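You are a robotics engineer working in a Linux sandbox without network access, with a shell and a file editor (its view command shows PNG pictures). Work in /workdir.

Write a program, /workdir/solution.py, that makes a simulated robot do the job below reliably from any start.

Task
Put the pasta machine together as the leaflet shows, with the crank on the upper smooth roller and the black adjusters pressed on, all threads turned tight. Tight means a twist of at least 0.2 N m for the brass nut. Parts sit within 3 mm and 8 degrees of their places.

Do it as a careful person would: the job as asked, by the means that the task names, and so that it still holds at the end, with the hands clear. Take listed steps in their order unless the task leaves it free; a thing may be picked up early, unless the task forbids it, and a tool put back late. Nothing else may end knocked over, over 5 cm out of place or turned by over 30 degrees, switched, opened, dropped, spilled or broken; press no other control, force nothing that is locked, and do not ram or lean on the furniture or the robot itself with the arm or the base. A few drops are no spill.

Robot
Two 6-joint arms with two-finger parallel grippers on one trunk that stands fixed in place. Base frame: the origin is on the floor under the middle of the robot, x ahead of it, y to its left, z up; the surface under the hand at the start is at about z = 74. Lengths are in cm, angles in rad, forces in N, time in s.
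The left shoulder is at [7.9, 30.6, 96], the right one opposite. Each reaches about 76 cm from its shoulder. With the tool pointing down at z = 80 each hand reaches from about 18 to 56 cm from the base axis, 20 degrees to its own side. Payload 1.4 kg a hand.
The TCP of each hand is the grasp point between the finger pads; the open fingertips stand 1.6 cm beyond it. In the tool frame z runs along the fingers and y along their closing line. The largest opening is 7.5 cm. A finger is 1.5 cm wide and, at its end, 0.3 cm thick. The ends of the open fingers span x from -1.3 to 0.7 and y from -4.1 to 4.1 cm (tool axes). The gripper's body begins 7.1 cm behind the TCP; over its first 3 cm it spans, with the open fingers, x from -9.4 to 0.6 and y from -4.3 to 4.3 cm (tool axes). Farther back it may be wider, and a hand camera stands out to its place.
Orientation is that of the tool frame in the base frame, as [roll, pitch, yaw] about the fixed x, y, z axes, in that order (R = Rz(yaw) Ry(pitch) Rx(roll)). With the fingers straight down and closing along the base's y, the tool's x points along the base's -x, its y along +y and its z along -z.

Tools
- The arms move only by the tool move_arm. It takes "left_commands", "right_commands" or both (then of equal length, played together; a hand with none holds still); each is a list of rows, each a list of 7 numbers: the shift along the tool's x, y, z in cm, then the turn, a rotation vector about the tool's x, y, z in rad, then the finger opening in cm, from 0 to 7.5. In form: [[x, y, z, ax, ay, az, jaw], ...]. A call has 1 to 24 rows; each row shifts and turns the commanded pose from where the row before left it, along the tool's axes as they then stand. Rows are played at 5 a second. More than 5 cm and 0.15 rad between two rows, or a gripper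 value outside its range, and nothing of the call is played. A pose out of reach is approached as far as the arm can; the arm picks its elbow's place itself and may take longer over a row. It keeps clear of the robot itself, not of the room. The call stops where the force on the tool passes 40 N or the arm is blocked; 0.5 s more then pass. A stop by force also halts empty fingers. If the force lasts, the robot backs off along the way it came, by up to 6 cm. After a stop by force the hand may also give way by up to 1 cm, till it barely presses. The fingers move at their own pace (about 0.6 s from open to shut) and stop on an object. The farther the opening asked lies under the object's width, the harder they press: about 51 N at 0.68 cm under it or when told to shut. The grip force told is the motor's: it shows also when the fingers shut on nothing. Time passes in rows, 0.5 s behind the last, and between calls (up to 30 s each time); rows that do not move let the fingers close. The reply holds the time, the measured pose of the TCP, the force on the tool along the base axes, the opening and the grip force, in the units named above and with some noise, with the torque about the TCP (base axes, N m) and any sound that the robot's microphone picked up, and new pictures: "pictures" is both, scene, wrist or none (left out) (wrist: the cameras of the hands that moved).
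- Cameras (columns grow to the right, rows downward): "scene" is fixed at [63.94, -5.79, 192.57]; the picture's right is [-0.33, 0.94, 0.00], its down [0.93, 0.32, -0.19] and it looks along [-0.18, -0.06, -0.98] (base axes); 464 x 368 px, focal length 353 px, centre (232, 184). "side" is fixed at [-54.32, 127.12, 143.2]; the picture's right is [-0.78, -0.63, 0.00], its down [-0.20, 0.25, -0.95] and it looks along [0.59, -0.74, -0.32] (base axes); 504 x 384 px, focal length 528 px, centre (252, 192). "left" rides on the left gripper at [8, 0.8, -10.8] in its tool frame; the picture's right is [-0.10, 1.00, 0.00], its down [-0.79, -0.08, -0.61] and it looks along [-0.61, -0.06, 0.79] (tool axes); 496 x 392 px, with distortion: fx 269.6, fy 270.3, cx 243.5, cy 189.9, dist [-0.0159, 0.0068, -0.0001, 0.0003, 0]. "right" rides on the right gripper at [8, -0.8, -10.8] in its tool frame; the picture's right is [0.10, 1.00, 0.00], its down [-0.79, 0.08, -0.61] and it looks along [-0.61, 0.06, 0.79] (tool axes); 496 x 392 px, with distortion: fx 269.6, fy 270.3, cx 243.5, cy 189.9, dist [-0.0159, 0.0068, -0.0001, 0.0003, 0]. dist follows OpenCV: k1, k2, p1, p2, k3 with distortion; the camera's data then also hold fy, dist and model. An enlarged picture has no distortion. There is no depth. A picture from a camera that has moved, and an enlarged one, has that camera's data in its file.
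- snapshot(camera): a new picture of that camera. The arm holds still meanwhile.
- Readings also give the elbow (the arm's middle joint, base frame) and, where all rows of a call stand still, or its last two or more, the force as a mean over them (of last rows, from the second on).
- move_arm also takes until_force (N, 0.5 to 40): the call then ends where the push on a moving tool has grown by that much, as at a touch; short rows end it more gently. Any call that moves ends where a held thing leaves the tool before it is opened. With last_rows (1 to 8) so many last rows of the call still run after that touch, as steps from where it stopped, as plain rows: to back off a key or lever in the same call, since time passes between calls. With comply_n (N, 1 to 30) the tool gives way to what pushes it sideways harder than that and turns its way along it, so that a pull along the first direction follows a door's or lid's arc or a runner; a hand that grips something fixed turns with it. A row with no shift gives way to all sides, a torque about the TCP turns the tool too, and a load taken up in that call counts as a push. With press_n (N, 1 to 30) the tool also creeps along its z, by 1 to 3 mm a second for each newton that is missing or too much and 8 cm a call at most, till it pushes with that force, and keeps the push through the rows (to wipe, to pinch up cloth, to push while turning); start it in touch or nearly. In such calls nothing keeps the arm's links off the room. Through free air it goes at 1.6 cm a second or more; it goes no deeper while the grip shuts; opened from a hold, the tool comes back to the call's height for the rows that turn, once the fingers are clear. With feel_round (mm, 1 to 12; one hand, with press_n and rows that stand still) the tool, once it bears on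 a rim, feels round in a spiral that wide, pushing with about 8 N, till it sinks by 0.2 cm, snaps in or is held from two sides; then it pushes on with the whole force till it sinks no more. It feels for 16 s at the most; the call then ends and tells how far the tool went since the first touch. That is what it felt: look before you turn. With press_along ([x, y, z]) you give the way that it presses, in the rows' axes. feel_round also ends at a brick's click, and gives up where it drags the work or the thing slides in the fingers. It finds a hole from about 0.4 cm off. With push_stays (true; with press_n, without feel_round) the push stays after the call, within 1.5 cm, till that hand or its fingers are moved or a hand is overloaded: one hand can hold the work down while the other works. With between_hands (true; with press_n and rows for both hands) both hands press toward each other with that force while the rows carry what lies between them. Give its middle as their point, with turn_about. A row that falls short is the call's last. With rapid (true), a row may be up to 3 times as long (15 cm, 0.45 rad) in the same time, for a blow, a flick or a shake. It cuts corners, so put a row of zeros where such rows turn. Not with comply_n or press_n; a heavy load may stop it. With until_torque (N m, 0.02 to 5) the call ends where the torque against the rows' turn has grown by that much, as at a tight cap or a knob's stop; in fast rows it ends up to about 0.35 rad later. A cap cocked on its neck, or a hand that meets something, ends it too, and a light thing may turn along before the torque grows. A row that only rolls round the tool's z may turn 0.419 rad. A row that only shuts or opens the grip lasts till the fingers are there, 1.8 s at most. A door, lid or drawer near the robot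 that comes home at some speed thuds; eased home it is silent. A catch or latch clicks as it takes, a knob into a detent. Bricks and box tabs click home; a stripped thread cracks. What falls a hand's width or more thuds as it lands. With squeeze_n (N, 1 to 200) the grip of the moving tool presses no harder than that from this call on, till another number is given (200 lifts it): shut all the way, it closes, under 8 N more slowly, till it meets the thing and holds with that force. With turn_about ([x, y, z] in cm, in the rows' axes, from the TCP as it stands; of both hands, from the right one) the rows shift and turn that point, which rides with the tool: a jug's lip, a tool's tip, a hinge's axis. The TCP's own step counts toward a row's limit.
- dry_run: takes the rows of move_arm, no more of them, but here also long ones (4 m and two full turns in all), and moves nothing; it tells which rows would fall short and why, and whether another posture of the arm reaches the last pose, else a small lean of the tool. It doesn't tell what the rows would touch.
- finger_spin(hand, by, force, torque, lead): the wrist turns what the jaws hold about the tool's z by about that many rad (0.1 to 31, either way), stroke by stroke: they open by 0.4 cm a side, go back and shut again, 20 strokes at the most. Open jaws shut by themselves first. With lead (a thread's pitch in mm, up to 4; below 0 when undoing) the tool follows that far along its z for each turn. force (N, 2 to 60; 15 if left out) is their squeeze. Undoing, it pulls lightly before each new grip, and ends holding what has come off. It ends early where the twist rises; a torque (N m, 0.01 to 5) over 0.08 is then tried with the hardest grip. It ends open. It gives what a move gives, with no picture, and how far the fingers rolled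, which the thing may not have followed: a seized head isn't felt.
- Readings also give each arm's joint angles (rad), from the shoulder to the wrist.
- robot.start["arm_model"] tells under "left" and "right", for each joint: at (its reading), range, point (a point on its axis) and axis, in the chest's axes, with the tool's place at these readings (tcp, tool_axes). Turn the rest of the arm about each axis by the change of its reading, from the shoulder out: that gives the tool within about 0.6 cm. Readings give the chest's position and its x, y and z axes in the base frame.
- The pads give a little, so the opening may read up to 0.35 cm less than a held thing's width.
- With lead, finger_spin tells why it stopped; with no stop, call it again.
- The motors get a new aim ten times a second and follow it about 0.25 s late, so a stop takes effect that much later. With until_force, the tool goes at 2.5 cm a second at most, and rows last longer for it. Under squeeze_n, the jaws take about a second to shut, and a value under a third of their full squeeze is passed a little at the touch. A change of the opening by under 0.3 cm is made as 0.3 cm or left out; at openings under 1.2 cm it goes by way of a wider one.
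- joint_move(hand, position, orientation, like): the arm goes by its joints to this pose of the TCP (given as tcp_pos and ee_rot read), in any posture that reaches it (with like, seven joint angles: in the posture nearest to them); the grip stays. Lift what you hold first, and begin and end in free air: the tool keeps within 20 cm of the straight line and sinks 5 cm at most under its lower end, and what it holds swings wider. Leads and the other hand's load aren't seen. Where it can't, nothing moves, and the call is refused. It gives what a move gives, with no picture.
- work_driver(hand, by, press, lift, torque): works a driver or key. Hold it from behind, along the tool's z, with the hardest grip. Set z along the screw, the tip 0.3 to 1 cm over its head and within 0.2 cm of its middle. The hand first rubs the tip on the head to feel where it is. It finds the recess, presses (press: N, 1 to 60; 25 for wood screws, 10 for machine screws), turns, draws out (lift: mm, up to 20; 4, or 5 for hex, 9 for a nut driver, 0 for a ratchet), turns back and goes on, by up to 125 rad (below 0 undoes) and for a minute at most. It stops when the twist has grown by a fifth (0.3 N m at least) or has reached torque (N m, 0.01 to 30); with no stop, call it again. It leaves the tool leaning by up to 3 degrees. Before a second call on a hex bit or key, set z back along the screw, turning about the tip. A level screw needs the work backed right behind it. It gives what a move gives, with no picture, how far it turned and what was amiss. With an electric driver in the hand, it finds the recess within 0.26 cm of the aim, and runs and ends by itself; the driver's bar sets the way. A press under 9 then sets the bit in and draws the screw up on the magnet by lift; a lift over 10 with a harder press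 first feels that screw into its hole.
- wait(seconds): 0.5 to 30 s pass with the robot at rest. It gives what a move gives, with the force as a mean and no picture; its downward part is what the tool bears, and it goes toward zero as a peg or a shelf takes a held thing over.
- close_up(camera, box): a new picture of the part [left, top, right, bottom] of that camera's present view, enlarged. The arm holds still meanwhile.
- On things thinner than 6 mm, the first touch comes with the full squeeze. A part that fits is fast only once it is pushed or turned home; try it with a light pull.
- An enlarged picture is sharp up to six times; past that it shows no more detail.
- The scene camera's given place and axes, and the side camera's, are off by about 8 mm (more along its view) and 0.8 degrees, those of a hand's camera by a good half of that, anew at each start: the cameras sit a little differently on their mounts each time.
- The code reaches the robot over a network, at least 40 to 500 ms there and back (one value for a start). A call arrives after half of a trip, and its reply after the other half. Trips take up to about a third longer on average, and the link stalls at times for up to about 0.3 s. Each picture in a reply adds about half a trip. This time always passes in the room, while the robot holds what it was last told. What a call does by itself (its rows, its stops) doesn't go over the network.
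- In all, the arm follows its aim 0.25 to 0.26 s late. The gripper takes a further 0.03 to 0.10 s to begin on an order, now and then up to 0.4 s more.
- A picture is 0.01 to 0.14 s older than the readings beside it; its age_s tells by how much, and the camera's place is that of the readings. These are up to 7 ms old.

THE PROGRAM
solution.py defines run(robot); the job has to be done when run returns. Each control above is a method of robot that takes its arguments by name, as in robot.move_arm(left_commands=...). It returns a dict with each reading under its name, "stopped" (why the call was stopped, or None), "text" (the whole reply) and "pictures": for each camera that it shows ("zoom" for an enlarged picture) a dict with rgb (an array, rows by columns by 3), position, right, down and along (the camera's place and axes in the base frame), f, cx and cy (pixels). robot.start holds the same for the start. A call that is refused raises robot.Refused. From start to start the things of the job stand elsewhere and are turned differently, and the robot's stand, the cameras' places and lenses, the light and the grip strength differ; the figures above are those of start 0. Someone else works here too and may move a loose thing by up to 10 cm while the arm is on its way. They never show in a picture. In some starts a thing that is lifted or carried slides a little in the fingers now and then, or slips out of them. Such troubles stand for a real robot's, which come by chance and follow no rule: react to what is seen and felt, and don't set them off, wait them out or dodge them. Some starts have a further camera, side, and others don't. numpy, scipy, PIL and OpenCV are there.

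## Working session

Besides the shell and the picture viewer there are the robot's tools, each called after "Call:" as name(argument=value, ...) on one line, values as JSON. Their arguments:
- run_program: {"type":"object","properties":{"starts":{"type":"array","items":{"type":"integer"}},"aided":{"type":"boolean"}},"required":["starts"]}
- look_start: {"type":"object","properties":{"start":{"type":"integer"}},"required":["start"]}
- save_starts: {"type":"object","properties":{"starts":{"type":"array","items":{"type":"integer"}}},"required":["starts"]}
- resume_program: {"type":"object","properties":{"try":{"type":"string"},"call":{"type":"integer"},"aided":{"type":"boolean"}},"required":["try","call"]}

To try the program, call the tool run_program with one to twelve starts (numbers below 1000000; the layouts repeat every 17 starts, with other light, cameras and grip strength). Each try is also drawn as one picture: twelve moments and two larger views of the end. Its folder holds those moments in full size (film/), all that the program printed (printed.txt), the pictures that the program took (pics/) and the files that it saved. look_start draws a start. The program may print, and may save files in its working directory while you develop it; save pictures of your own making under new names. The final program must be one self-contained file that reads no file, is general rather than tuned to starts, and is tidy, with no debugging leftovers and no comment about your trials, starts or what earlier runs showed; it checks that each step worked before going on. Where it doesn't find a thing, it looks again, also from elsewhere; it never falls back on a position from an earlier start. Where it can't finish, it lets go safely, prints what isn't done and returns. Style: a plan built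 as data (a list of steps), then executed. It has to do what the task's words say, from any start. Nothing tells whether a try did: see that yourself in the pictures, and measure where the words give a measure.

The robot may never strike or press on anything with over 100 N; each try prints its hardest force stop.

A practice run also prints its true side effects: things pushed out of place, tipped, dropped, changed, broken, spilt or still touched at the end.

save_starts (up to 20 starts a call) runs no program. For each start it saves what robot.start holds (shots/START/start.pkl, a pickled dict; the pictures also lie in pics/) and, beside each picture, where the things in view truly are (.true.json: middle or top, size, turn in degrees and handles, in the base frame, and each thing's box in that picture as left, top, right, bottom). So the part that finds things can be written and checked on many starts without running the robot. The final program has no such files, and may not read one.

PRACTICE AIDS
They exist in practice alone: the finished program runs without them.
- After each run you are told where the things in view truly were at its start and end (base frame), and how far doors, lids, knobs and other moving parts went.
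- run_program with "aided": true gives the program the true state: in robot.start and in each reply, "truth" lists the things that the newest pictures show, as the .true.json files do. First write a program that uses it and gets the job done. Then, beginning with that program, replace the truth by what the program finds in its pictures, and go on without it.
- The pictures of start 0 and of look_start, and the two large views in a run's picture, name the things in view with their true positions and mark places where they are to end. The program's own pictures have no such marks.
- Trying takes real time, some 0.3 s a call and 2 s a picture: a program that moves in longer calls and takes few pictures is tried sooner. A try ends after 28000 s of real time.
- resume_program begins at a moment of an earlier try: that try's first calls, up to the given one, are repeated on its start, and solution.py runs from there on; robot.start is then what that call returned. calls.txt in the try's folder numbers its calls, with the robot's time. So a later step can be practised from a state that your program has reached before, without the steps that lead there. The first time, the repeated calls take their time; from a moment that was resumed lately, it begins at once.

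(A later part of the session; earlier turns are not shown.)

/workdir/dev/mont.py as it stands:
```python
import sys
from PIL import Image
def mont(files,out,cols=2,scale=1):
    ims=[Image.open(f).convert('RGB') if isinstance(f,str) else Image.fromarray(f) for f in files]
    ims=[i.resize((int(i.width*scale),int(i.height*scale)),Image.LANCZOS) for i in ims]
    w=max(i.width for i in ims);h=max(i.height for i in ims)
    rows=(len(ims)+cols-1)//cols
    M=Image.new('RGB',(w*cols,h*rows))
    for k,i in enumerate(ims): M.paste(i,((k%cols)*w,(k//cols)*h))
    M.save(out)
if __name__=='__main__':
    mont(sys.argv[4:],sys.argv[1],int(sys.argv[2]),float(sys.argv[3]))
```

Call:
run_program(starts=[36,37,38,39,40,41])

```text
start 36: the program ran to its end; ended at 338 s after 207 calls; force stops 0; side effects: none; picture: runs/038_start36/film.png
truly, at the start (base frame, cm): machine base middle [45.5, 2.8, 80.6], turned -90.0 degrees; smooth roller middle [35.2, 31.5, 76.6], turned -90.0 degrees; ribbed roller middle [41.7, 31.5, 76.6], turned -90.0 degrees; smooth roller middle [48.2, 31.5, 76.6], turned -90.0 degrees; ribbed roller middle [28.7, 31.5, 76.6], turned -90.0 degrees; slide block middle [33.7, 13.7, 75.0], turned -24.0 degrees; slide block middle [27.6, 16.7, 75.0], turned 135.0 degrees; side frame middle [58.3, -24.1, 79.9], turned -115.0 degrees; top bar middle [29.6, -15.5, 75.1], turned -116.0 degrees; slide block middle [32.9, 7.6, 75.0], turned 166.0 degrees; slide block middle [41.1, -12.7, 75.0], turned -22.0 degrees; side frame middle [55.3, -30.5, 79.9], turned -115.0 degrees; top bar middle [38.1, -38.4, 75.1], turned -19.0 degrees; gear guard middle [58.0, 26.8, 79.4], turned -10.0 degrees; crank handle middle [29.5, -2.8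, 75.0], turned -91.0 degrees; brass nut middle [58.1, 4.0, 74.9], turned 162.0 degrees
truly, at the end (base frame, cm): machine base middle [43.8, 2.8, 80.6], turned -95.0 degrees; smooth roller middle [35.2, 31.5, 76.6], turned -90.0 degrees; ribbed roller middle [41.7, 31.5, 76.6], turned -90.0 degrees; smooth roller middle [48.2, 31.5, 76.6], turned -90.0 degrees; ribbed roller middle [28.7, 31.5, 76.6], turned -90.0 degrees; slide block middle [33.7, 13.7, 75.0], turned -24.0 degrees; slide block middle [27.6, 16.7, 75.0], turned 135.0 degrees; side frame middle [50.5, -37.8, 79.1], turned -121.0 degrees; top bar middle [29.6, -15.5, 75.1], turned -116.0 degrees; slide block middle [32.9, 7.6, 75.0], turned 166.0 degrees; slide block middle [41.1, -12.7, 75.0], turned -22.0 degrees; side frame middle [55.3, -30.5, 79.9], turned -115.0 degrees; top bar middle [38.1, -38.4, 75.1], turned -19.0 degrees; gear guard middle [58.0, 26.8, 79.4], turned -10.0 degrees; crank handle middle [29.5, -2.8, 75.0], turned -91.0 degrees; brass nut middle [58.1, 4.0, 74.9], turned 162.0 degrees
fit the side frame at the guard end: the machine is not where it was
fit the side frame at the guard end: the machine is not where it was
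fit the side frame at the guard end: the machine is not where it was
fit the side frame at the guard end: the machine is not where it was
fit the side frame at the guard end: the machine is not where it was
not done: fit the side frame at the guard end; fit the side frame at the crank end; fit the lower smooth roller; fit the lower ribbed roller; fit the upper smooth roller; fit the upper ribbed roller; fit the rear slide block at the guard end; fit the rear slide block at the crank end; fit the front slide block at the guard end; fit the front slide block at the crank end; fit the top bar at the guard end; fit the top bar at the crank end; fit the brass nut at the guard end; tighten the brass nut at the guard end; fit the brass nut at the crank end; tighten the brass nut at the crank end; fit the gear guard; fit the adjuster at the guard end; press home the adjuster at the guard end; fit the adjuster at the crank end; press home the adjuster at the crank end; fit the crank; settle the crank; draw the hands back

start 37: the program ran to its end; ended at 231 s after 120 calls; force stops 0; side effects: none; picture: runs/038_start37/film.png
truly, at the start (base frame, cm): machine base middle [57.3, 5.9, 80.6], turned -92.0 degrees; smooth roller middle [44.0, 38.6, 76.6], turned -85.0 degrees; ribbed roller middle [50.5, 39.1, 76.6], turned -85.0 degrees; smooth roller middle [63.4, 46.7, 75.5], turned 43.0 degrees; ribbed roller middle [37.5, 38.0, 76.6], turned -85.0 degrees; slide block middle [40.6, 24.5, 75.0], turned -6.0 degrees; slide block middle [45.8, 10.5, 75.0], turned -22.0 degrees; side frame middle [60.2, -20.1, 79.9], turned -93.0 degrees; top bar middle [43.3, -20.8, 76.3], turned -88.0 degrees; slide block middle [44.4, -9.0, 75.0], turned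 2.0 degrees; slide block middle [44.4, 19.4, 75.0], turned -94.0 degrees; side frame middle [59.9, -27.0, 79.9], turned -93.0 degrees; top bar middle [41.9, -26.8, 76.3], turned -103.0 degrees; gear guard middle [66.6, 26.5, 79.4], turned 119.0 degrees; crank handle middle [40.8, 1.5, 75.0], turned -90.0 degrees; brass nut middle [56.2, -12.5, 74.9], turned -134.0 degrees
truly, at the end (base frame, cm): machine base middle [57.3, 5.9, 80.6], turned -92.0 degrees; smooth roller middle [44.0, 38.6, 76.6], turned -85.0 degrees; ribbed roller middle [50.5, 39.1, 76.6], turned -85.0 degrees; smooth roller middle [63.4, 46.7, 75.5], turned 43.0 degrees; ribbed roller middle [37.5, 38.0, 76.6], turned -85.0 degrees; slide block middle [40.6, 24.5, 75.0], turned -6.0 degrees; slide block middle [45.8, 10.5, 75.0], turned -22.0 degrees; side frame middle [60.2, -20.1, 79.9], turned -93.0 degrees; top bar middle [43.3, -20.8, 76.3], turned -88.0 degrees; slide block middle [44.4, -9.0, 75.0], turned 2.0 degrees; slide block middle [44.4, 19.4, 75.0], turned -94.0 degrees; side frame middle [59.9, -27.0, 79.9], turned -93.0 degrees; top bar middle [41.9, -26.8, 76.3], turned -103.0 degrees; gear guard middle [66.6, 26.5, 79.4], turned 119.0 degrees; crank handle middle [40.8, 1.5, 75.0], turned -90.0 degrees; brass nut middle [56.2, -12.5, 74.9], turned -134.0 degrees
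bring the base within reach: the crank is not where it was
bring the base within reach: the crank is not where it was
bring the base within reach: the crank is not where it was
bring the base within reach: the crank is not where it was
bring the base within reach: the crank is not where it was
not done: bring the base within reach; gather the far parts; fit the side frame at the guard end; fit the side frame at the crank end; fit the lower smooth roller; fit the lower ribbed roller; fit the upper smooth roller; fit the upper ribbed roller; fit the rear slide block at the guard end; fit the rear slide block at the crank end; fit the front slide block at the guard end; fit the front slide block at the crank end; fit the top bar at the guard end; fit the top bar at the crank end; fit the brass nut at the guard end; tighten the brass nut at the guard end; fit the brass nut at the crank end; tighten the brass nut at the crank end; fit the gear guard; fit the adjuster at the guard end; press home the adjuster at the guard end; fit the adjuster at the crank end; press home the adjuster at the crank end; fit the crank; settle the crank; draw the hands back

start 38: the program ran to its end; ended at 868 s after 448 calls; force stops 0; side effects: none; picture: runs/038_start38/film.png
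truly, at the start (base frame, cm): machine base middle [45.9, 8.5, 80.6], turned -90.0 degrees; smooth roller middle [38.0, 37.9, 76.6], turned -94.0 degrees; ribbed roller middle [63.4, 20.7, 75.3], turned -91.0 degrees; smooth roller middle [54.6, 40.0, 75.5], turned -113.0 degrees; ribbed roller middle [31.6, 38.3, 76.6], turned -94.0 degrees; slide block middle [45.7, 25.0, 75.0], turned -81.0 degrees; slide block middle [34.6, 16.6, 75.0], turned 17.0 degrees; side frame middle [61.1, -19.9, 79.9], turned -94.0 degrees; top bar middle [38.3, -37.2, 75.1], turned 103.0 degrees; slide block middle [25.4, 17.3, 75.0], turned 92.0 degrees; slide block middle [56.9, 19.3, 75.0], turned 120.0 degrees; side frame middle [60.6, -26.9, 79.9], turned -94.0 degrees; top bar middle [24.4, -30.5, 75.1], turned 2.0 degrees; gear guard middle [60.5, -3.7, 79.4], turned -130.0 degrees; crank handle middle [31.4, 6.2, 75.0], turned -107.0 degrees; brass nut middle [46.0, -14.6, 74.9], turned -11.0 degrees
truly, at the end (base frame, cm): machine base middle [37.9, 7.9, 80.6], turned -92.0 degrees; smooth roller middle [38.0, 37.9, 76.6], turned -94.0 degrees; ribbed roller middle [63.4, 20.7, 75.3], turned -91.0 degrees; smooth roller middle [54.6, 40.0, 75.5], turned -113.0 degrees; ribbed roller middle [31.6, 38.3, 76.6], turned -94.0 degrees; slide block middle [45.7, 25.0, 75.0], turned -81.0 degrees; slide block middle [46.1, -27.1, 75.0], turned -90.0 degrees; side frame middle [25.2, 0.0, 79.1], turned 179.0 degrees; top bar middle [38.3, -37.2, 75.1], turned 103.0 degrees; slide block middle [25.4, 17.3, 75.0], turned 92.0 degrees; slide block middle [56.9, 19.3, 75.0], turned 120.0 degrees; side frame middle [60.6, -26.9, 79.9], turned -94.0 degrees; top bar middle [24.4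, -30.5, 75.1], turned 2.0 degrees; gear guard middle [51.5, -41.8, 79.4], turned 150.0 degrees; crank handle middle [38.3, -46.5, 75.0], turned 119.0 degrees; brass nut middle [46.0, -14.6, 74.9], turned -11.0 degrees
fit the side frame at the guard end: the machine is not where it was
fit the side frame at the guard end: the right arm was stopped on its way
fit the side frame at the guard end: the side frame at the guard end does not go in
fit the side frame at the guard end: the side frame at the guard end does not go in
fit the side frame at the guard end: the side frame at the guard end does not go in
not done: fit the side frame at the guard end; fit the side frame at the crank end; fit the lower smooth roller; fit the lower ribbed roller; fit the upper smooth roller; fit the upper ribbed roller; fit the rear slide block at the guard end; fit the rear slide block at the crank end; fit the front slide block at the guard end; fit the front slide block at the crank end; fit the top bar at the guard end; fit the top bar at the crank end; fit the brass nut at the guard end; tighten the brass nut at the guard end; fit the brass nut at the crank end; tighten the brass nut at the crank end; fit the gear guard; fit the adjuster at the guard end; press home the adjuster at the guard end; fit the adjuster at the crank end; press home the adjuster at the crank end; fit the crank; settle the crank; draw the hands back

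start 39: the program ran to its end; ended at 383 s after 193 calls; force stops 0; side effects: none; picture: runs/038_start39/film.png
truly, at the start (base frame, cm): machine base middle [51.3, -1.9, 80.6], turned -90.0 degrees; smooth roller middle [39.1, 23.7, 76.6], turned -94.0 degrees; ribbed roller middle [45.6, 23.3, 76.6], turned -94.0 degrees; smooth roller middle [56.6, 30.7, 75.3], turned 98.0 degrees; ribbed roller middle [32.6, 24.1, 76.6], turned -94.0 degrees; slide block middle [33.7, -17.5, 75.0], turned -127.0 degrees; slide block middle [53.1, -18.8, 75.0], turned 60.0 degrees; side frame middle [57.5, -27.8, 79.9], turned -80.0 degrees; top bar middle [40.4, -24.4, 76.3], turned 61.0 degrees; slide block middle [59.8, 14.3, 75.0], turned -68.0 degrees; slide block middle [65.5, 7.9, 75.0], turned -143.0 degrees; side frame middle [58.7, -34.7, 79.9], turned -80.0 degrees; top bar middle [37.9, -30.8, 76.3], turned -124.0 degrees; gear guard middle [63.5, -3.4, 79.4], turned 166.0 degrees; crank handle middle [37.2, -9.9, 75.0], turned -83.0 degrees; brass nut middle [39.5, 5.9, 74.9], turned -13.0 degrees
truly, at the end (base frame, cm): machine base middle [41.4, -2.0, 80.6], turned -91.0 degrees; smooth roller middle [39.1, 23.7, 76.6], turned -94.0 degrees; ribbed roller middle [45.6, 23.3, 76.6], turned -94.0 degrees; smooth roller middle [56.6, 30.7, 75.3], turned 98.0 degrees; ribbed roller middle [32.6, 24.1, 76.6], turned -94.0 degrees; slide block middle [33.7, -17.5, 75.0], turned -127.0 degrees; slide block middle [53.1, -18.8, 75.0], turned 60.0 degrees; side frame middle [58.9, -42.2, 79.1], turned -89.0 degrees; top bar middle [40.4, -24.4, 76.3], turned 61.0 degrees; slide block middle [59.8, 14.3, 75.0], turned -68.0 degrees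; slide block middle [65.5, 7.9, 75.0], turned -143.0 degrees; side frame middle [58.7, -34.7, 79.9], turned -80.0 degrees; top bar middle [37.9, -30.8, 76.3], turned -124.0 degrees; gear guard middle [63.5, -3.4, 79.4], turned 166.0 degrees; crank handle middle [42.6, -42.4, 75.0], turned 121.0 degrees; brass nut middle [32.8, 6.0, 74.9], turned -16.0 degrees
fit the side frame at the guard end: the machine is not where it was
fit the side frame at the guard end: the machine is not where it was
fit the side frame at the guard end: the machine is not where it was
fit the side frame at the guard end: the machine is not where it was
fit the side frame at the guard end: the machine is not where it was
not done: fit the side frame at the guard end; fit the side frame at the crank end; fit the lower smooth roller; fit the lower ribbed roller; fit the upper smooth roller; fit the upper ribbed roller; fit the rear slide block at the guard end; fit the rear slide block at the crank end; fit the front slide block at the guard end; fit the front slide block at the crank end; fit the top bar at the guard end; fit the top bar at the crank end; fit the brass nut at the guard end; tighten the brass nut at the guard end; fit the brass nut at the crank end; tighten the brass nut at the crank end; fit the gear guard; fit the adjuster at the guard end; press home the adjuster at the guard end; fit the adjuster at the crank end; press home the adjuster at the crank end; fit the crank; settle the crank; draw the hands back

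start 40: the program ran to its end; ended at 695 s after 409 calls; force stops 0; side effects: none; picture: runs/038_start40/film.png
truly, at the start (base frame, cm): machine base middle [51.9, 10.6, 80.6], turned -89.0 degrees; smooth roller middle [37.7, 39.0, 76.6], turned -92.0 degrees; ribbed roller middle [44.2, 38.8, 76.6], turned -92.0 degrees; smooth roller middle [50.7, 38.6, 76.6], turned -92.0 degrees; ribbed roller middle [31.2, 39.2, 76.6], turned -92.0 degrees; slide block middle [34.8, 16.2, 75.0], turned 72.0 degrees; slide block middle [39.8, 12.7, 75.0], turned 12.0 degrees; side frame middle [60.0, -15.5, 79.9], turned -71.0 degrees; top bar middle [59.8, -11.2, 75.1], turned -67.0 degrees; slide block middle [62.8, 35.2, 75.0], turned -25.0 degrees; slide block middle [33.9, 8.6, 75.0], turned 105.0 degrees; side frame middle [62.3, -22.1, 79.9], turned -71.0 degrees; top bar middle [52.5, -36.4, 75.1], turned -175.0 degrees; gear guard middle [65.9, 6.8, 79.4], turned 29.0 degrees; crank handle middle [37.2, -6.6, 75.0], turned -87.0 degrees; brass nut middle [47.5, -24.4, 74.9], turned 162.0 degrees
truly, at the end (base frame, cm): machine base middle [45.1, 6.9, 80.6], turned -101.0 degrees; smooth roller middle [48.1, 3.8, 82.1], turned -101.0 degrees; ribbed roller middle [41.2, 5.3, 79.5], turned -101.0 degrees; smooth roller middle [48.2, 4.0, 79.5], turned -101.0 degrees; ribbed roller middle [41.3, 5.2, 82.1], turned -101.0 degrees; slide block middle [49.8, 12.7, 83.6], turned 79.0 degrees; slide block middle [42.9, 13.9, 83.6], turned 79.0 degrees; side frame middle [43.2, -3.0, 80.3], turned -101.0 degrees; top bar middle [59.8, -11.2, 75.1], turned -67.0 degrees; slide block middle [72.2, 38.0, 75.0], turned -19.0 degrees;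 slide block middle [46.7, -3.6, 83.6], turned 79.0 degrees; side frame middle [46.3, 13.3, 80.3], turned 79.0 degrees; top bar middle [52.5, -36.4, 75.1], turned -175.0 degrees; gear guard middle [65.9, 6.8, 79.4], turned 29.0 degrees; crank handle middle [42.6, -44.9, 75.0], turned 119.0 degrees; brass nut middle [47.5, -24.4, 74.9], turned 162.0 degrees
fit the front slide block at the guard end: the slide block is not where it was
fit the front slide block at the crank end: no hand can get at the slide block
fit the front slide block at the crank end: no hand can get at the slide block
fit the front slide block at the crank end: no hand can get at the slide block
fit the front slide block at the crank end: no hand can get at the slide block
fit the front slide block at the crank end: no hand can get at the slide block
not done: fit the front slide block at the crank end; fit the top bar at the guard end; fit the top bar at the crank end; fit the brass nut at the guard end; tighten the brass nut at the guard end; fit the brass nut at the crank end; tighten the brass nut at the crank end; fit the gear guard; fit the adjuster at the guard end; press home the adjuster at the guard end; fit the adjuster at the crank end; press home the adjuster at the crank end; fit the crank; settle the crank; draw the hands back

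start 41: the program ran to its end; ended at 393 s after 229 calls; force stops 0; side effects: none; picture: runs/038_start41/film.png
truly, at the start (base frame, cm): machine base middle [51.4, -0.6, 80.6], turned -91.0 degrees; smooth roller middle [39.2, 27.6, 76.6], turned -85.0 degrees; ribbed roller middle [62.8, 29.9, 75.3], turned 67.0 degrees; smooth roller middle [52.1, 28.7, 76.6], turned -85.0 degrees; ribbed roller middle [32.7, 27.1, 76.6], turned -85.0 degrees; slide block middle [37.8, 13.6, 75.0], turned 168.0 degrees; slide block middle [62.1, -13.2, 75.0], turned 137.0 degrees; side frame middle [54.7, -26.5, 79.9], turned -85.0 degrees; top bar middle [36.3, -29.3, 76.3], turned -102.0 degrees; slide block middle [63.1, -19.2, 75.0], turned -84.0 degrees; slide block middle [65.8, 7.1, 75.0], turned 147.0 degrees; side frame middle [55.3, -33.5, 79.9], turned -85.0 degrees; top bar middle [28.9, -38.3, 75.1], turned 24.0 degrees; gear guard middle [68.4, -0.7, 79.4], turned 59.0 degrees; crank handle middle [36.4, 1.4, 75.0], turned -84.0 degrees; brass nut middle [36.5, -12.7, 74.9], turned 16.0 degrees
truly, at the end (base frame, cm): machine base middle [40.4, -2.0, 80.6], turned -88.0 degrees; smooth roller middle [39.2, 27.6, 76.6], turned -85.0 degrees; ribbed roller middle [62.8, 29.9, 75.3], turned 67.0 degrees; smooth roller middle [52.1, 28.7, 76.6], turned -85.0 degrees; ribbed roller middle [32.7, 27.1, 76.6], turned -85.0 degrees; slide block middle [37.8, 13.6, 75.0], turned 168.0 degrees; slide block middle [62.1, -13.2, 75.0], turned 137.0 degrees; side frame middle [59.9, -40.7, 79.1], turned -88.0 degrees; top bar middle [36.3, -29.3, 76.3], turned -102.0 degrees; slide block middle [63.1, -19.2, 75.0], turned -84.0 degrees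; slide block middle [65.8, 7.1, 75.0], turned 147.0 degrees; side frame middle [55.3, -33.5, 79.9], turned -85.0 degrees; top bar middle [28.9, -38.3, 75.1], turned 24.0 degrees; gear guard middle [68.4, -0.7, 79.4], turned 59.0 degrees; crank handle middle [39.2, 46.8, 75.0], turned -58.0 degrees; brass nut middle [53.5, -46.9, 74.9], turned -33.0 degrees
fit the side frame at the guard end: the machine is not where it was
fit the side frame at the guard end: the machine is not where it was
fit the side frame at the guard end: the machine is not where it was
fit the side frame at the guard end: the machine is not where it was
fit the side frame at the guard end: the machine is not where it was
not done: fit the side frame at the guard end; fit the side frame at the crank end; fit the lower smooth roller; fit the lower ribbed roller; fit the upper smooth roller; fit the upper ribbed roller; fit the rear slide block at the guard end; fit the rear slide block at the crank end; fit the front slide block at the guard end; fit the front slide block at the crank end; fit the top bar at the guard end; fit the top bar at the crank end; fit the brass nut at the guard end; tighten the brass nut at the guard end; fit the brass nut at the crank end; tighten the brass nut at the crank end; fit the gear guard; fit the adjuster at the guard end; press home the adjuster at the guard end; fit the adjuster at the crank end; press home the adjuster at the crank end; fit the crank; settle the crank; draw the hands back
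```

```bash
cd /workdir; for d in $(ls -d runs/* | tail -6); do echo == $d; grep -E "TROUBLE|END|TEXT|POOR" $d/log.txt | cut -c1-200 | tail -14; done
```

```text
== runs/038_start36
c93 p48 t172 TROUBLE the machine is not where it was 
c116 p66 t204 TROUBLE the machine is not where it was 
c153 p87 t261 TROUBLE the machine is not where it was 
c176 p105 t295 TROUBLE the machine is not where it was 
c198 p123 t318 TROUBLE the machine is not where it was 
c207 p124 t338 END real 424 cpu 66 rss 484
== runs/038_start37
c47 p25 t101 TROUBLE the crank is not where it was 
c64 p38 t130 TROUBLE the crank is not where it was 
c82 p51 t162 TROUBLE the crank is not where it was 
c100 p64 t192 TROUBLE the crank is not where it was 
c118 p77 t224 TROUBLE the crank is not where it was 
c120 p77 t231 END real 211 cpu 56 rss 536
== runs/038_start38
c136 p49 t274 TROUBLE the machine is not where it was 
c155 p61 t309 TEXT ['heard: thud', 'stopped in row 23 (right hand): the held thing left the tool; the commanded pose is now the measured one'] 'thud'
c155 p61 t309 TROUBLE the right arm was stopped on its way 
c258 p88 t506 TROUBLE the side frame at the guard end does not go in 
c349 p113 t678 TROUBLE the side frame at the guard end does not go in 
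c439 p138 t848 TROUBLE the side frame at the guard end does not go in 
c448 p139 t868 END real 1023 cpu 91 rss 486
== runs/038_start39
c104 p45 t229 TROUBLE the machine is not where it was 
c121 p58 t258 TEXT ['the right upper arm leant on something, up to 5 N'] None
c122 p58 t263 TEXT ['the right upper arm leant on something, up to 5 N'] None
c124 p60 t263 TROUBLE the machine is not where it was 
c144 p75 t298 TROUBLE the machine is not where it was 
c162 p88 t327 TEXT ['the right upper arm leant on something, up to 4 N'] None
c164 p90 t327 TROUBLE the machine is not where it was 
c184 p105 t360 TROUBLE the machine is not where it was 
c193 p106 t382 END real 432 cpu 62 rss 571
== runs/038_start40
c315 p92 t592 TROUBLE the slide block is not where it was 
c346 p108 t633 TROUBLE no hand can get at the slide block 
c361 p120 t640 TROUBLE no hand can get at the slide block 
c376 p132 t653 TROUBLE no hand can get at the slide block 
c391 p144 t668 TROUBLE no hand can get at the slide block 
c406 p156 t680 TROUBLE no hand can get at the slide block 
c409 p156 t695 END real 731 cpu 76 rss 447
== runs/038_start41
c128 p54 t251 TROUBLE the machine is not where it was 
c151 p72 t282 TROUBLE the machine is not where it was 
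c174 p90 t311 TROUBLE the machine is not where it was 
c197 p108 t341 TROUBLE the machine is not where it was 
c220 p126 t372 TROUBLE the machine is not where it was 
c229 p127 t393 END real 443 cpu 68 rss 606
```

```bash
cd /workdir; cat > dev/lg.sh <<'EOF'
#!/bin/bash
# lg.sh dir from to [grep -v pattern]
awk -v a=$2 -v b=$3 '{n=substr($1,2)+0; if ($1 !~ /^c[0-9]/ || (n>=a && n<=b)) print}' /workdir/runs/$1/log.txt | grep -Ev "${4:- survey |CHECKPOINT}" | sed -E 's/ p[0-9]+ t[0-9]+//; s/np.float64//g; s/  +/ /g; s/\[ /[/g; s/ \]/]/g; s/(^|[^0-9])0\.([0-9])/\1.\2/g' | cut -c1-200
EOF
chmod +x dev/lg.sh; dev/lg.sh 038_start36 0 116; dev/lg.sh 038_start37 40 66; ls runs/038_start36/ov | tr '\n' ' ' | sed 's/[^ ]*pkl //g' | cut -c1-900
```

```text
c0 STEP find the parts
c19 sight None support .87 seen 882 strain .3 [1.26 .33 -.45] [-.12 .36 .17]
c19 STEP learn the errors of the arms
c22 sight left support .85 seen 670 strain 2.4 [-1. .59 .19] [1.47 -.7 1.99]
c24 sight left support .86 seen 740 strain 4.6 [.46 -.91 -.08] [-.16 .66 .05]
c26 sight left support .85 seen 912 strain 2.5 [.18 .1 .08] [-.4 -.1 .08]
c28 sight left support .85 seen 818 strain 1.7 [-.12 .06 -.02] [-.04 -.24 .03]
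c30 sight left support .75 seen 852 strain 2.9 [-.08 -.11 .09] [.37 -.03 .18]
c32 sight left support .74 seen 884 strain 3.0 [0. .06 .05] [.03 -.22 .03]
c35 sight right support .89 seen 709 strain .7 [-.19 -.22 .06] [-.02 .17 1.3]
c37 sight right support .77 seen 773 strain 2.4 [.15 .45 .1] [.59 -.58 .19]
c40 sight right support .79 seen 719 strain 2.6 [-.15 -.06 -.15] [-.27 .15 .08]
c42 sight right support .83 seen 866 strain 2.4 [-.1 .02 .07] [.23 -.13 -.02]
c45 sight right support .81 seen 626 strain 1.8 [.01 -.01 -.04] [-.25 -.06 -.04]
c47 sight right support .74 seen 815 strain 4.5 [.06 .11 .02] [.08 .17 .06]
c47 STEP bring the base within reach
c47 berth [43. 1.5 74.02] -96.0
c49 sight left support .75 seen 810 strain 1.5 [.03 -.05 -.01] [.08 .01 -.01]
c52 sight right support .66 seen 808 strain 1.7 [-.05 -.06 .01] [.06 .01 .04]
c56 slide [43.15 1.23 74.] -94.71846957719282 [[2.8, -1.1, .2], [5.8, .2, -3.4]]
c81 sight None support .89 seen 882 strain .0 [-.07 .2 .01] [-.02 .01 -.2]
c81 STEP gather the far parts
c81 STEP fit the side frame at the guard end
c84 thing side frame score .92 [.13 -.21 -.17] turn .7 [58.04 -24.04 79.58]
c84 pick right side frame off .29 .7 room 2.44 margin .97
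c90 held side frame support .93 seen 134 [.03 .13 -.04] [-.73 .57 -.62] width 1.37
c92 sight right support .00 seen 0 strain .0 [0. -0. 0.] [0. 0. 0.]
c92 sight right support .00 seen 0 strain .0 [0. 0. 0.] [0. 0. 0.]
c93 sight right support .00 seen 0 strain .0 [0. 0. 0.] [0. 0. 0.]
c93 sight right support .00 seen 0 strain .0 [0. 0. 0.] [0. 0. 0.]
c93 TROUBLE the machine is not where it was 
c111 sight None support .89 seen 882 strain .0 [.01 .02 .01] [-.01 .01 -0.]
c111 STEP fit the side frame at the guard end
c112 held side frame support .88 seen 136 [.06 .01 -.07] [.2 -.12 -.27] width 1.37
c115 sight right support .00 seen 0 strain .0 [0. -0. 0.] [0. 0. 0.]
c115 sight right support .00 seen 0 strain .0 [0. 0. 0.] [0. 0. 0.]
c116 sight right support .00 seen 0 strain .0 [0. 0. 0.] [0. 0. 0.]
c116 sight right support .00 seen 0 strain .0 [0. 0. 0.] [0. 0. 0.]
c116 TROUBLE the machine is not where it was 
c40 sight right support .70 seen 877 strain 5.2 [-.19 .03 -.11] [-.28 .01 -.09]
c42 sight right support .76 seen 837 strain 8.2 [-.18 .24 .08] [.01 .05 .02]
c45 sight right support .86 seen 803 strain 1.0 [-.03 -.02 .03] [-.11 -.09 -.04]
c45 STEP bring the base within reach
c45 berth [43. 1.5 73.69] -90.0
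c47 thing crank score .37 [-.22 -.34 .03] turn .1 [39.45 2.45 74.68]
c47 TROUBLE the crank is not where it was 
c62 sight None support .78 seen 879 strain .4 [-.03 -.14 -.08] [.08 -.03 -.01]
c62 STEP bring the base within reach
c62 berth [43. 1.5 73.69] -90.0
c64 thing crank score .37 [-.24 -.29 0.] turn .2 [39.45 2.49 74.69]
c64 TROUBLE the crank is not where it was 
0019_machine.jpg 0022_machine.jpg 0024_machine.jpg 0026_machine.jpg 0028_machine.jpg 0030_machine.jpg 0032_machine.jpg 0035_machine.jpg 0037_machine.jpg 0040_machine.jpg 0042_machine.jpg 0045_machine.jpg 0047_machine.jpg 0049_machine.jpg 0052_machine.jpg 0081_machine.jpg 0084_side_frame.jpg 0090_held.jpg 0092_machine.jpg 0093_machine.jpg 0111_machine.jpg 0112_held.jpg 0115_machine.jpg 0116_machine.jpg 0134_machine.jpg 0135_held.jpg 0138_held.jpg 0145_side_frame.jpg 0150_held.jpg 0152_machine.jpg 0153_machine.jpg 0171_machine.jpg 0172_held.jpg 0175_machine.jpg 0176_machine.jpg 0194_machine.jpg 0195_held.jpg 0197_machine.jpg 0198_machine.jpg 0201_held.jpg 
```

```bash
cd /workdir/runs; python3 ../dev/mont.py /tmp/m.png 3 1 038_start36/ov/0092_machine.jpg 038_start36/ov/0093_machine.jpg 038_start37/ov/0047_crank.jpg 038_start38/ov/0136_machine.jpg 038_start39/ov/0104_machine.jpg 038_start41/ov/0128_machine.jpg
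```

```text
(no output)
```

View /tmp/m.png

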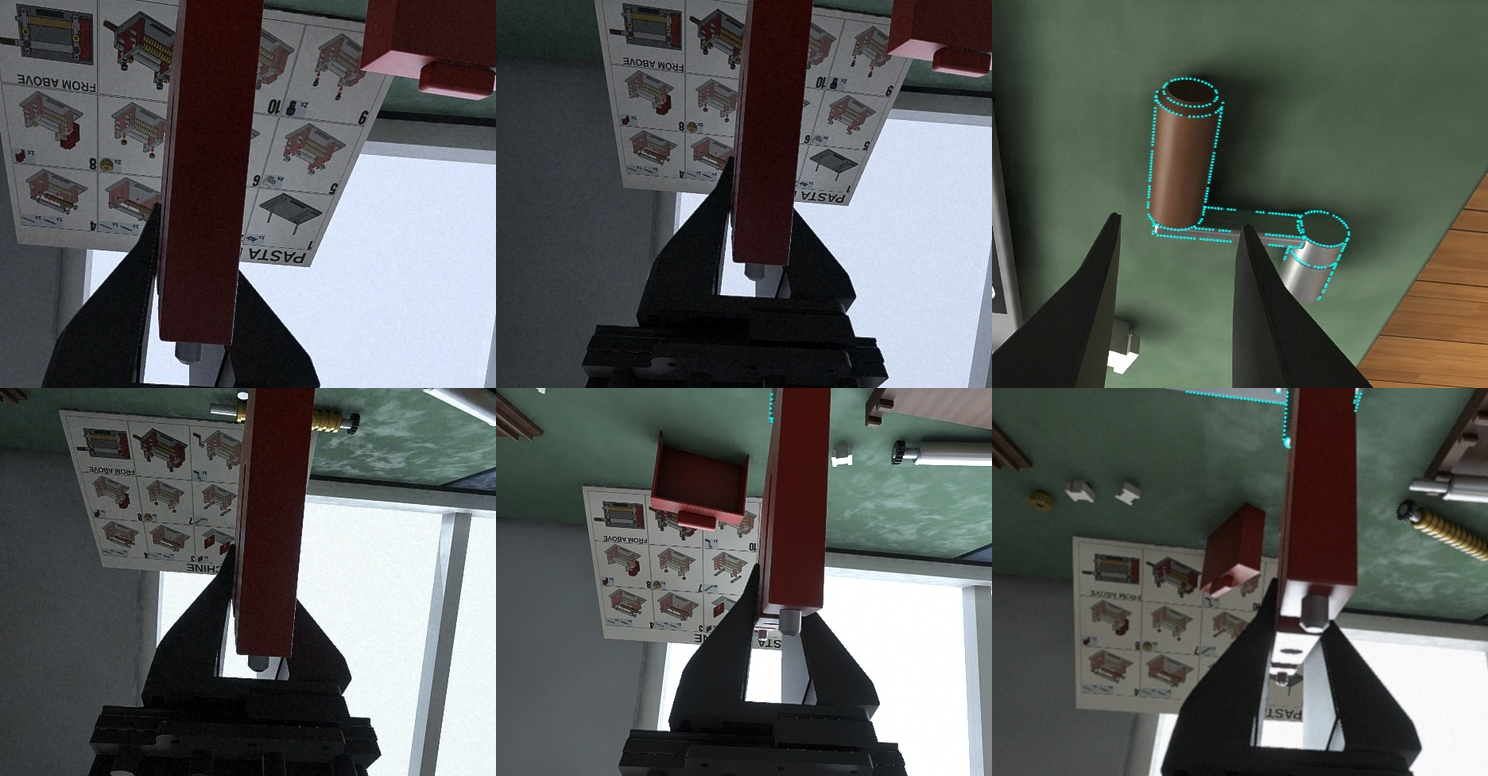

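```bash
cd /workdir; dev/lg.sh 038_start38 125 215 " survey |CHECKPOINT|move" | cut -c1-150; echo; dev/lg.sh 038_start40 95 320 " survey |CHECKPOINT|move|sight|STEP" | cut -c1-130
```

```text
c126 thing side frame score .93 [.23 .03 -.26] turn 1.2 [61.29 -19.64 79.4]
c126 pick right side frame off .34 1.2 room 2.47 margin 1.21
c133 held side frame support .95 seen 127 [.11 -.01 -.05] [.88 1.01 .14] width 1.4
c135 sight right support .00 seen 0 strain .0 [0. 0. 0.] [0. 0. 0.]
c135 sight right support .00 seen 0 strain .0 [0. -0. 0.] [0. 0. 0.]
c136 sight right support .00 seen 0 strain .0 [0. 0. 0.] [0. 0. 0.]
c136 sight right support .00 seen 0 strain .0 [0. 0. -0.] [0. 0. 0.]
c136 TROUBLE the machine is not where it was 
c152 sight None support .87 seen 821 strain .2 [.01 .05 -.05] [-.03 0. -0.]
c152 STEP fit the side frame at the guard end
c153 held side frame support .98 seen 128 [.08 -.01 -.14] [-.07 -.58 -.13] width 1.4
c155 TEXT ['heard: thud', 'stopped in row 23 (right hand): the held thing left the tool; the commanded pose is now the measured one'] 'thud'
c155 stopped right stopped in row 23 (right hand): the held thing left the tool; the commanded pose is now the measured one
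c155 TROUBLE the right arm was stopped on its way 
c171 sight None support .85 seen 821 strain .1 [.02 .03 -.03] [-.02 .01 -0.]
c171 STEP fit the side frame at the guard end
c174 thing side frame score .51 [.1 -.01 .14] turn .5 [40.48 10.69 79.87]
c174 pick left side frame off .17 .5 room 1.04 margin .84
c181 held side frame support .82 seen 203 [-.09 -.02 -.02] [.26 -.62 -.07] width 1.4
c183 sight left support .85 seen 519 strain .8 [0. .03 -.02] [.09 .01 .01]
c183 held side frame support .83 seen 205 [-.01 -0. -0.] [-.03 -.16 .03] width 1.4
c183 approach room [.29 2.95] [.9 .46] [-.32 -.79 13.21] [-.71 .2 -.25]
c185 sight left support .84 seen 523 strain 2.2 [.02 .01 -.01] [.08 -.09 .07]
c185 held side frame support .83 seen 204 [-0. 0. 0.] [.03 -.02 .01] width 1.4
c187 sight left support .83 seen 515 strain .8 [-0. -.02 .01] [-.05 -.01 -.02]
c187 held side frame support .81 seen 202 [-.06 -0. .15] [-0. .07 -.01] width 1.4
c187 in touch [-.19 -.56 11.85] [-.32 -0. .33]
c190 sight left support .85 seen 525 strain .3 [0. -.01 0.] [-.02 -.03 -.02]
c190 held side frame support .82 seen 205 [-.06 -0. .15] [-.03 -.03 -.01] width 1.4
c190 in touch [-.26 -.72 11.85] [-1.09 .32 -.13]
c193 sight left support .84 seen 531 strain 2.3 [-.01 -.02 .01] [-.07 -0. -.03]
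c193 held side frame support .81 seen 202 [-.07 -.01 .16] [-0. .03 .02] width 1.4
c193 in touch [.01 -.54 11.85] [-.71 .19 -.16]
c196 sight left support .84 seen 529 strain .6 [0. .01 -0.] [.03 -.01 .04]
c196 held side frame support .82 seen 201 [-.06 .01 .16] [-.05 -.01 -.03] width 1.4
c196 in touch [.1 -.49 11.85] [-.29 .05 -.22]
c203 sight left support .82 seen 531 strain .1 [-0. 0. 0.] [.02 -.01 -.01]
c203 held side frame support .81 seen 204 [-.07 -.01 .16] [.04 -.02 -.01] width 1.4
c203 in touch [-.07 -.66 11.85] [-1.18 .31 -.03]
c210 sight left support .82 seen 527 strain .9 [-.01 -.01 0.] [-.04 .01 -.02]
c210 held side frame support .81 seen 202 [-.07 -.01 .16] [0. -.04 .04] width 1.4
c210 in touch [-.12 -.57 11.85] [-.89 .35 -.28]

c112 thing side frame score .80 [-.35 -.06 -.31] turn .5 [60.85 -22.09 79.59]
c112 pick right side frame off .49 .5 room 2.76 margin .77
c117 held side frame support .84 seen 214 [.2 -.02 .03] [.39 .21 .14] width 1.39
c119 held side frame support .80 seen 213 [0. .01 -0.] [.02 .05 -.06] width 1.39
c121 put side frame [-.04 .19 -.01]
c127 thing side frame score .79 [-.01 -.58 -.05] turn .7 [28.96 -.41 79.18]
c127 pick left side frame off .56 .7 room 2.95 margin 1.09
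c134 held side frame support .86 seen 245 [.01 .09 -.08] [.35 -.3 .45] width 1.39
c136 held side frame support .65 seen 248 [.04 0. .12] [.58 -3.37 -.18] width 1.39
c136 approach room [.18 2.95] [.95 .51] [.37 .42 13.29] [3.43 -.96 -1.94]
c138 held side frame support .72 seen 247 [.05 .07 -.05] [-.31 .18 -.67] width 1.39
c138 in touch [-.01 .03 12.05] [.35 -.01 .82]
c141 held side frame support .73 seen 247 [.04 .03 -.05] [-.15 .09 -.03] width 1.39
c141 in touch [-.13 -.03 12.03] [.3 .3 .02]
c144 held side frame support .75 seen 251 [.19 -.02 .08] [-.07 1.05 .49] width 1.39
c144 in touch [.01 -.18 11.86] [-.55 .24 -.52]
c147 held side frame support .78 seen 248 [.08 .04 .13] [-.22 .55 .05] width 1.39
c147 in touch [-.06 -.06 11.85] [-.76 .36 .05]
c154 held side frame support .79 seen 248 [-.04 -.01 .19] [.01 .1 -.02] width 1.39
c154 in touch [-.05 .09 11.83] [-.15 -.18 -.11]
c167 measure side frame support .82 seen 293 [-.01 -.01 -.01] [.2 .06 -.49]
c170 thing side frame score .60 [-.27 -.13 -.32] turn 1.3 [58.71 -15.49 79.56]
c170 pick right side frame off .44 1.3 room 2.95 margin .84
c177 held side frame support .83 seen 215 [.04 .05 -.02] [-.53 .13 -.16] width 1.39
c179 held side frame support .86 seen 233 [-0. .01 0.] [-.05 -.04 -.11] width 1.39
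c179 approach room [.23 2.95] [1.05 .62] [-.27 -.18 13.24] [.01 .05 .36]
c189 measure side frame support .83 seen 248 [-.01 0. -.12] [-.16 -.73 -.41]
c192 thing smooth roller score .80 [-.05 -.36 .19] turn .7 [49.11 38.46 76.39]
c192 pick left smooth roller off .39 .7 room .82 margin .27
c199 held smooth roller support .74 seen 177 [.01 .07 -.14] [-.37 -.05 .22] width 2.54
c201 held smooth roller support .85 seen 177 [-.01 -0. .03] [-.02 -.07 -.14] width 2.54
c201 approach room [.66 2.95] [.84 .64] [.1 -.48 6.84] [-.76 .48 -.38]
c203 held smooth roller support .83 seen 180 [-.03 -.01 .05] [0. -.19 .02] width 2.54
c203 in touch [-.01 .27 5.66] [.39 -.15 -.01]
c206 held smooth roller support .85 seen 180 [0. .01 0.] [-.01 .06 -.03] width 2.54
c206 in touch [.07 -.08 5.65] [.04 -.15 .18]
c215 measure smooth roller support .90 seen 157 [.01 -.01 -.02] [-0. .03 -.22]
c217 thing ribbed roller score .80 [-.05 .02 .27] turn .7 [42.58 38.97 76.61]
c217 pick left ribbed roller off .28 .7 room .69 margin .23
c223 held ribbed roller support .78 seen 183 [-.17 .07 .09] [-.03 -.16 .45] width 2.57
c225 held ribbed roller support .89 seen 184 [-.03 0. .03] [-.02 -.31 -.08] width 2.57
c225 approach room [1.68 2.95] [.99 .99] [.01 -.03 7.42] [-.03 -.41 -.48]
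c233 measure ribbed roller support .90 seen 133 [-0. -0. .03] [0. .02 .22]
c235 thing smooth roller score .93 [.04 -.26 .17] turn .7 [36.08 38.97 76.39]
c235 pick left smooth roller off .30 .7 room .92 margin .28
c241 held smooth roller support .87 seen 159 [-.01 .05 -.14] [-.3 -.07 .01] width 2.54
c243 held smooth roller support .85 seen 161 [-.01 .01 .02] [-.03 -.12 -.03] width 2.54
c243 approach room [.46 2.09] [.92 .8] [-.03 .11 4.45] [-.61 -.15 .05]
c245 held smooth roller support .81 seen 158 [-.17 .01 .13] [0. .45 0.] width 2.54
c245 in touch [-.33 .1 3.57] [.7 .97 .69]
c253 measure smooth roller support .84 seen 176 [0. -.01 -.06] [0. -.42 -.29]
c255 thing ribbed roller score .78 [.1 .08 .53] turn .5 [29.6 39.45 76.91]
c255 pick left ribbed roller off .55 .5 room 1.05 margin .23
c260 held ribbed roller support .80 seen 170 [-.27 .08 .17] [-.21 .3 .45] width 2.54
c262 held ribbed roller support .81 seen 171 [-.02 -.01 .01] [.03 .01 -.1] width 2.54
c262 approach room [.57 2.95] [.81 .68] [-.01 .1 4.87] [.07 .34 .17]
c269 measure ribbed roller support .71 seen 194 [.02 .01 .19] [-0. .47 -.11]
c271 thing slide block score .93 [-.05 -.03 .03] turn 2.6 [33.24 16.15 75.06]
c271 pick left slide block off .06 2.6 room .50 margin .62
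c276 held slide block support .92 seen 159 [.2 .04 .09] [-.28 -.52 .31] width 2.3
c278 held slide block support .92 seen 135 [.02 .01 -.02] [-.04 -.58 .07] width 2.3
c278 approach room [.4 1.31] [.88 .81] [-.19 .03 3.28] [.52 .04 -.4]
c280 held slide block support .82 seen 133 [.06 .02 -0.] [.06 .19 -.03] width 2.3
c280 in touch [-.12 -.18 2.05] [-.01 .03 -.03]
c283 held slide block support .94 seen 133 [-.04 -.03 .01] [.09 -.09 -.02] width 2.3
c283 in touch [.11 .48 2.12] [.62 -.05 .07]
c291 measure slide block support .89 seen 124 [.02 -0. .01] [.09 .22 .09]
c294 thing slide block score .90 [-.01 .28 .16] turn 1.6 [32.47 8.88 75.19]
c294 pick right slide block off .31 1.6 room 1.12 margin 1.04
c301 held slide block support .92 seen 164 [.15 -.01 -0.] [-.29 -.43 -.22] width 2.3
c303 held slide block support .87 seen 138 [0. -0. -.01] [-.05 .19 -.02] width 2.3
c303 approach room [.31 1.18] [.72 .65] [.7 .51 2.81] [-.29 -.5 -1.05]
c305 held slide block support .88 seen 142 [0. 0. -.01] [-.07 0. -.03] width 2.3
c312 measure slide block support .92 seen 132 [-.01 -0. .1] [.09 -.1 -.07]
c315 thing slide block score .31 [8.5 2.31 .06] turn 2.2 [69.94 37.56 75.11]
c315 TROUBLE the slide block is not where it was 
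```

```bash
cd /workdir; dev/lg.sh 038_start38 183 200 " survey |CHECKPOINT|sight|held" | cut -c1-150; cd runs; python3 ../dev/mont.py /tmp/m.png 3 1 038_start38/ov/0174_side_frame.jpg 038_start38/ov/0181_held.jpg 038_start38/ov/0187_machine.jpg 038_start38/ov/0187_held.jpg 038_start40/ov/0136_machine.jpg 038_start40/ov/0144_machine.jpg
```

```text
c183 approach room [.29 2.95] [.9 .46] [-.32 -.79 13.21] [-.71 .2 -.25]
c184 move 13.2 [0. 0. 0.] .0 -> [-.13 -.71 12.61] [-1.24 .4 .19] [-2.6, 1.3, -4.5]
c186 move [12.3 10.8] [0. 0. 0.] .0 -> [-.21 -.52 11.77] [-.27 .03 .33] [-.7, 1.0, 11.3]
c187 in touch [-.19 -.56 11.85] [-.32 -0. .33]
c188 move 13.0 [.09 .28 0.] .0 -> [-.03 -.31 12.67] [-.78 .27 .15] [-1.7, .6, -4.0]
c189 move [12.3 10.8] [.09 .28 0.] .0 -> [-.26 -.73 11.87] [-1.14 .31 -.13] [-.7, .4, 13.5]
c190 in touch [-.26 -.72 11.85] [-1.09 .32 -.13]
c191 move 13.0 [.22 .3 0.] .0 -> [.19 -.16 12.74] [-.69 .23 -.35] [-2.2, 2.4, -4.0]
c192 move [12.3 10.8] [.22 .3 0.] .0 -> [-.02 -.53 11.83] [-.68 .22 -.14] [-1.6, -.5, 12.5]
c193 in touch [.01 -.54 11.85] [-.71 .19 -.16]
c194 move 13.0 [.26 .35 0.] .0 -> [.29 .24 12.76] [-.45 .07 -.08] [-3.2, 2.2, -3.2]
c195 move [12.3 10.8] [.26 .35 0.] .0 -> [.12 -.48 11.85] [-.31 -0. -.28] [.1, -1.0, 13.1]
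c196 in touch [.1 -.49 11.85] [-.29 .05 -.22]
c197 move 13.0 [.1 .28 0.] .0 -> [.24 .07 12.95] [-.01 -.16 -.13] [-2.7, .2, -4.4]
c198 move [12.3 10.8] [.1 .28 0.] .0 -> [-.06 -.5 11.85] [-.61 .23 -.23] [-.6, -.7, 12.2]
c199 move 13.0 [.27 .24 0.] .0 -> [.2 .06 12.76] [-.18 -.01 -.03] [-2.7, 1.6, -4.6]
c200 move [12.3 10.8] [.27 .24 0.] .0 -> [-.11 -.74 11.87] [-1.08 .38 .02] [-.7, .8, 13.2]
```

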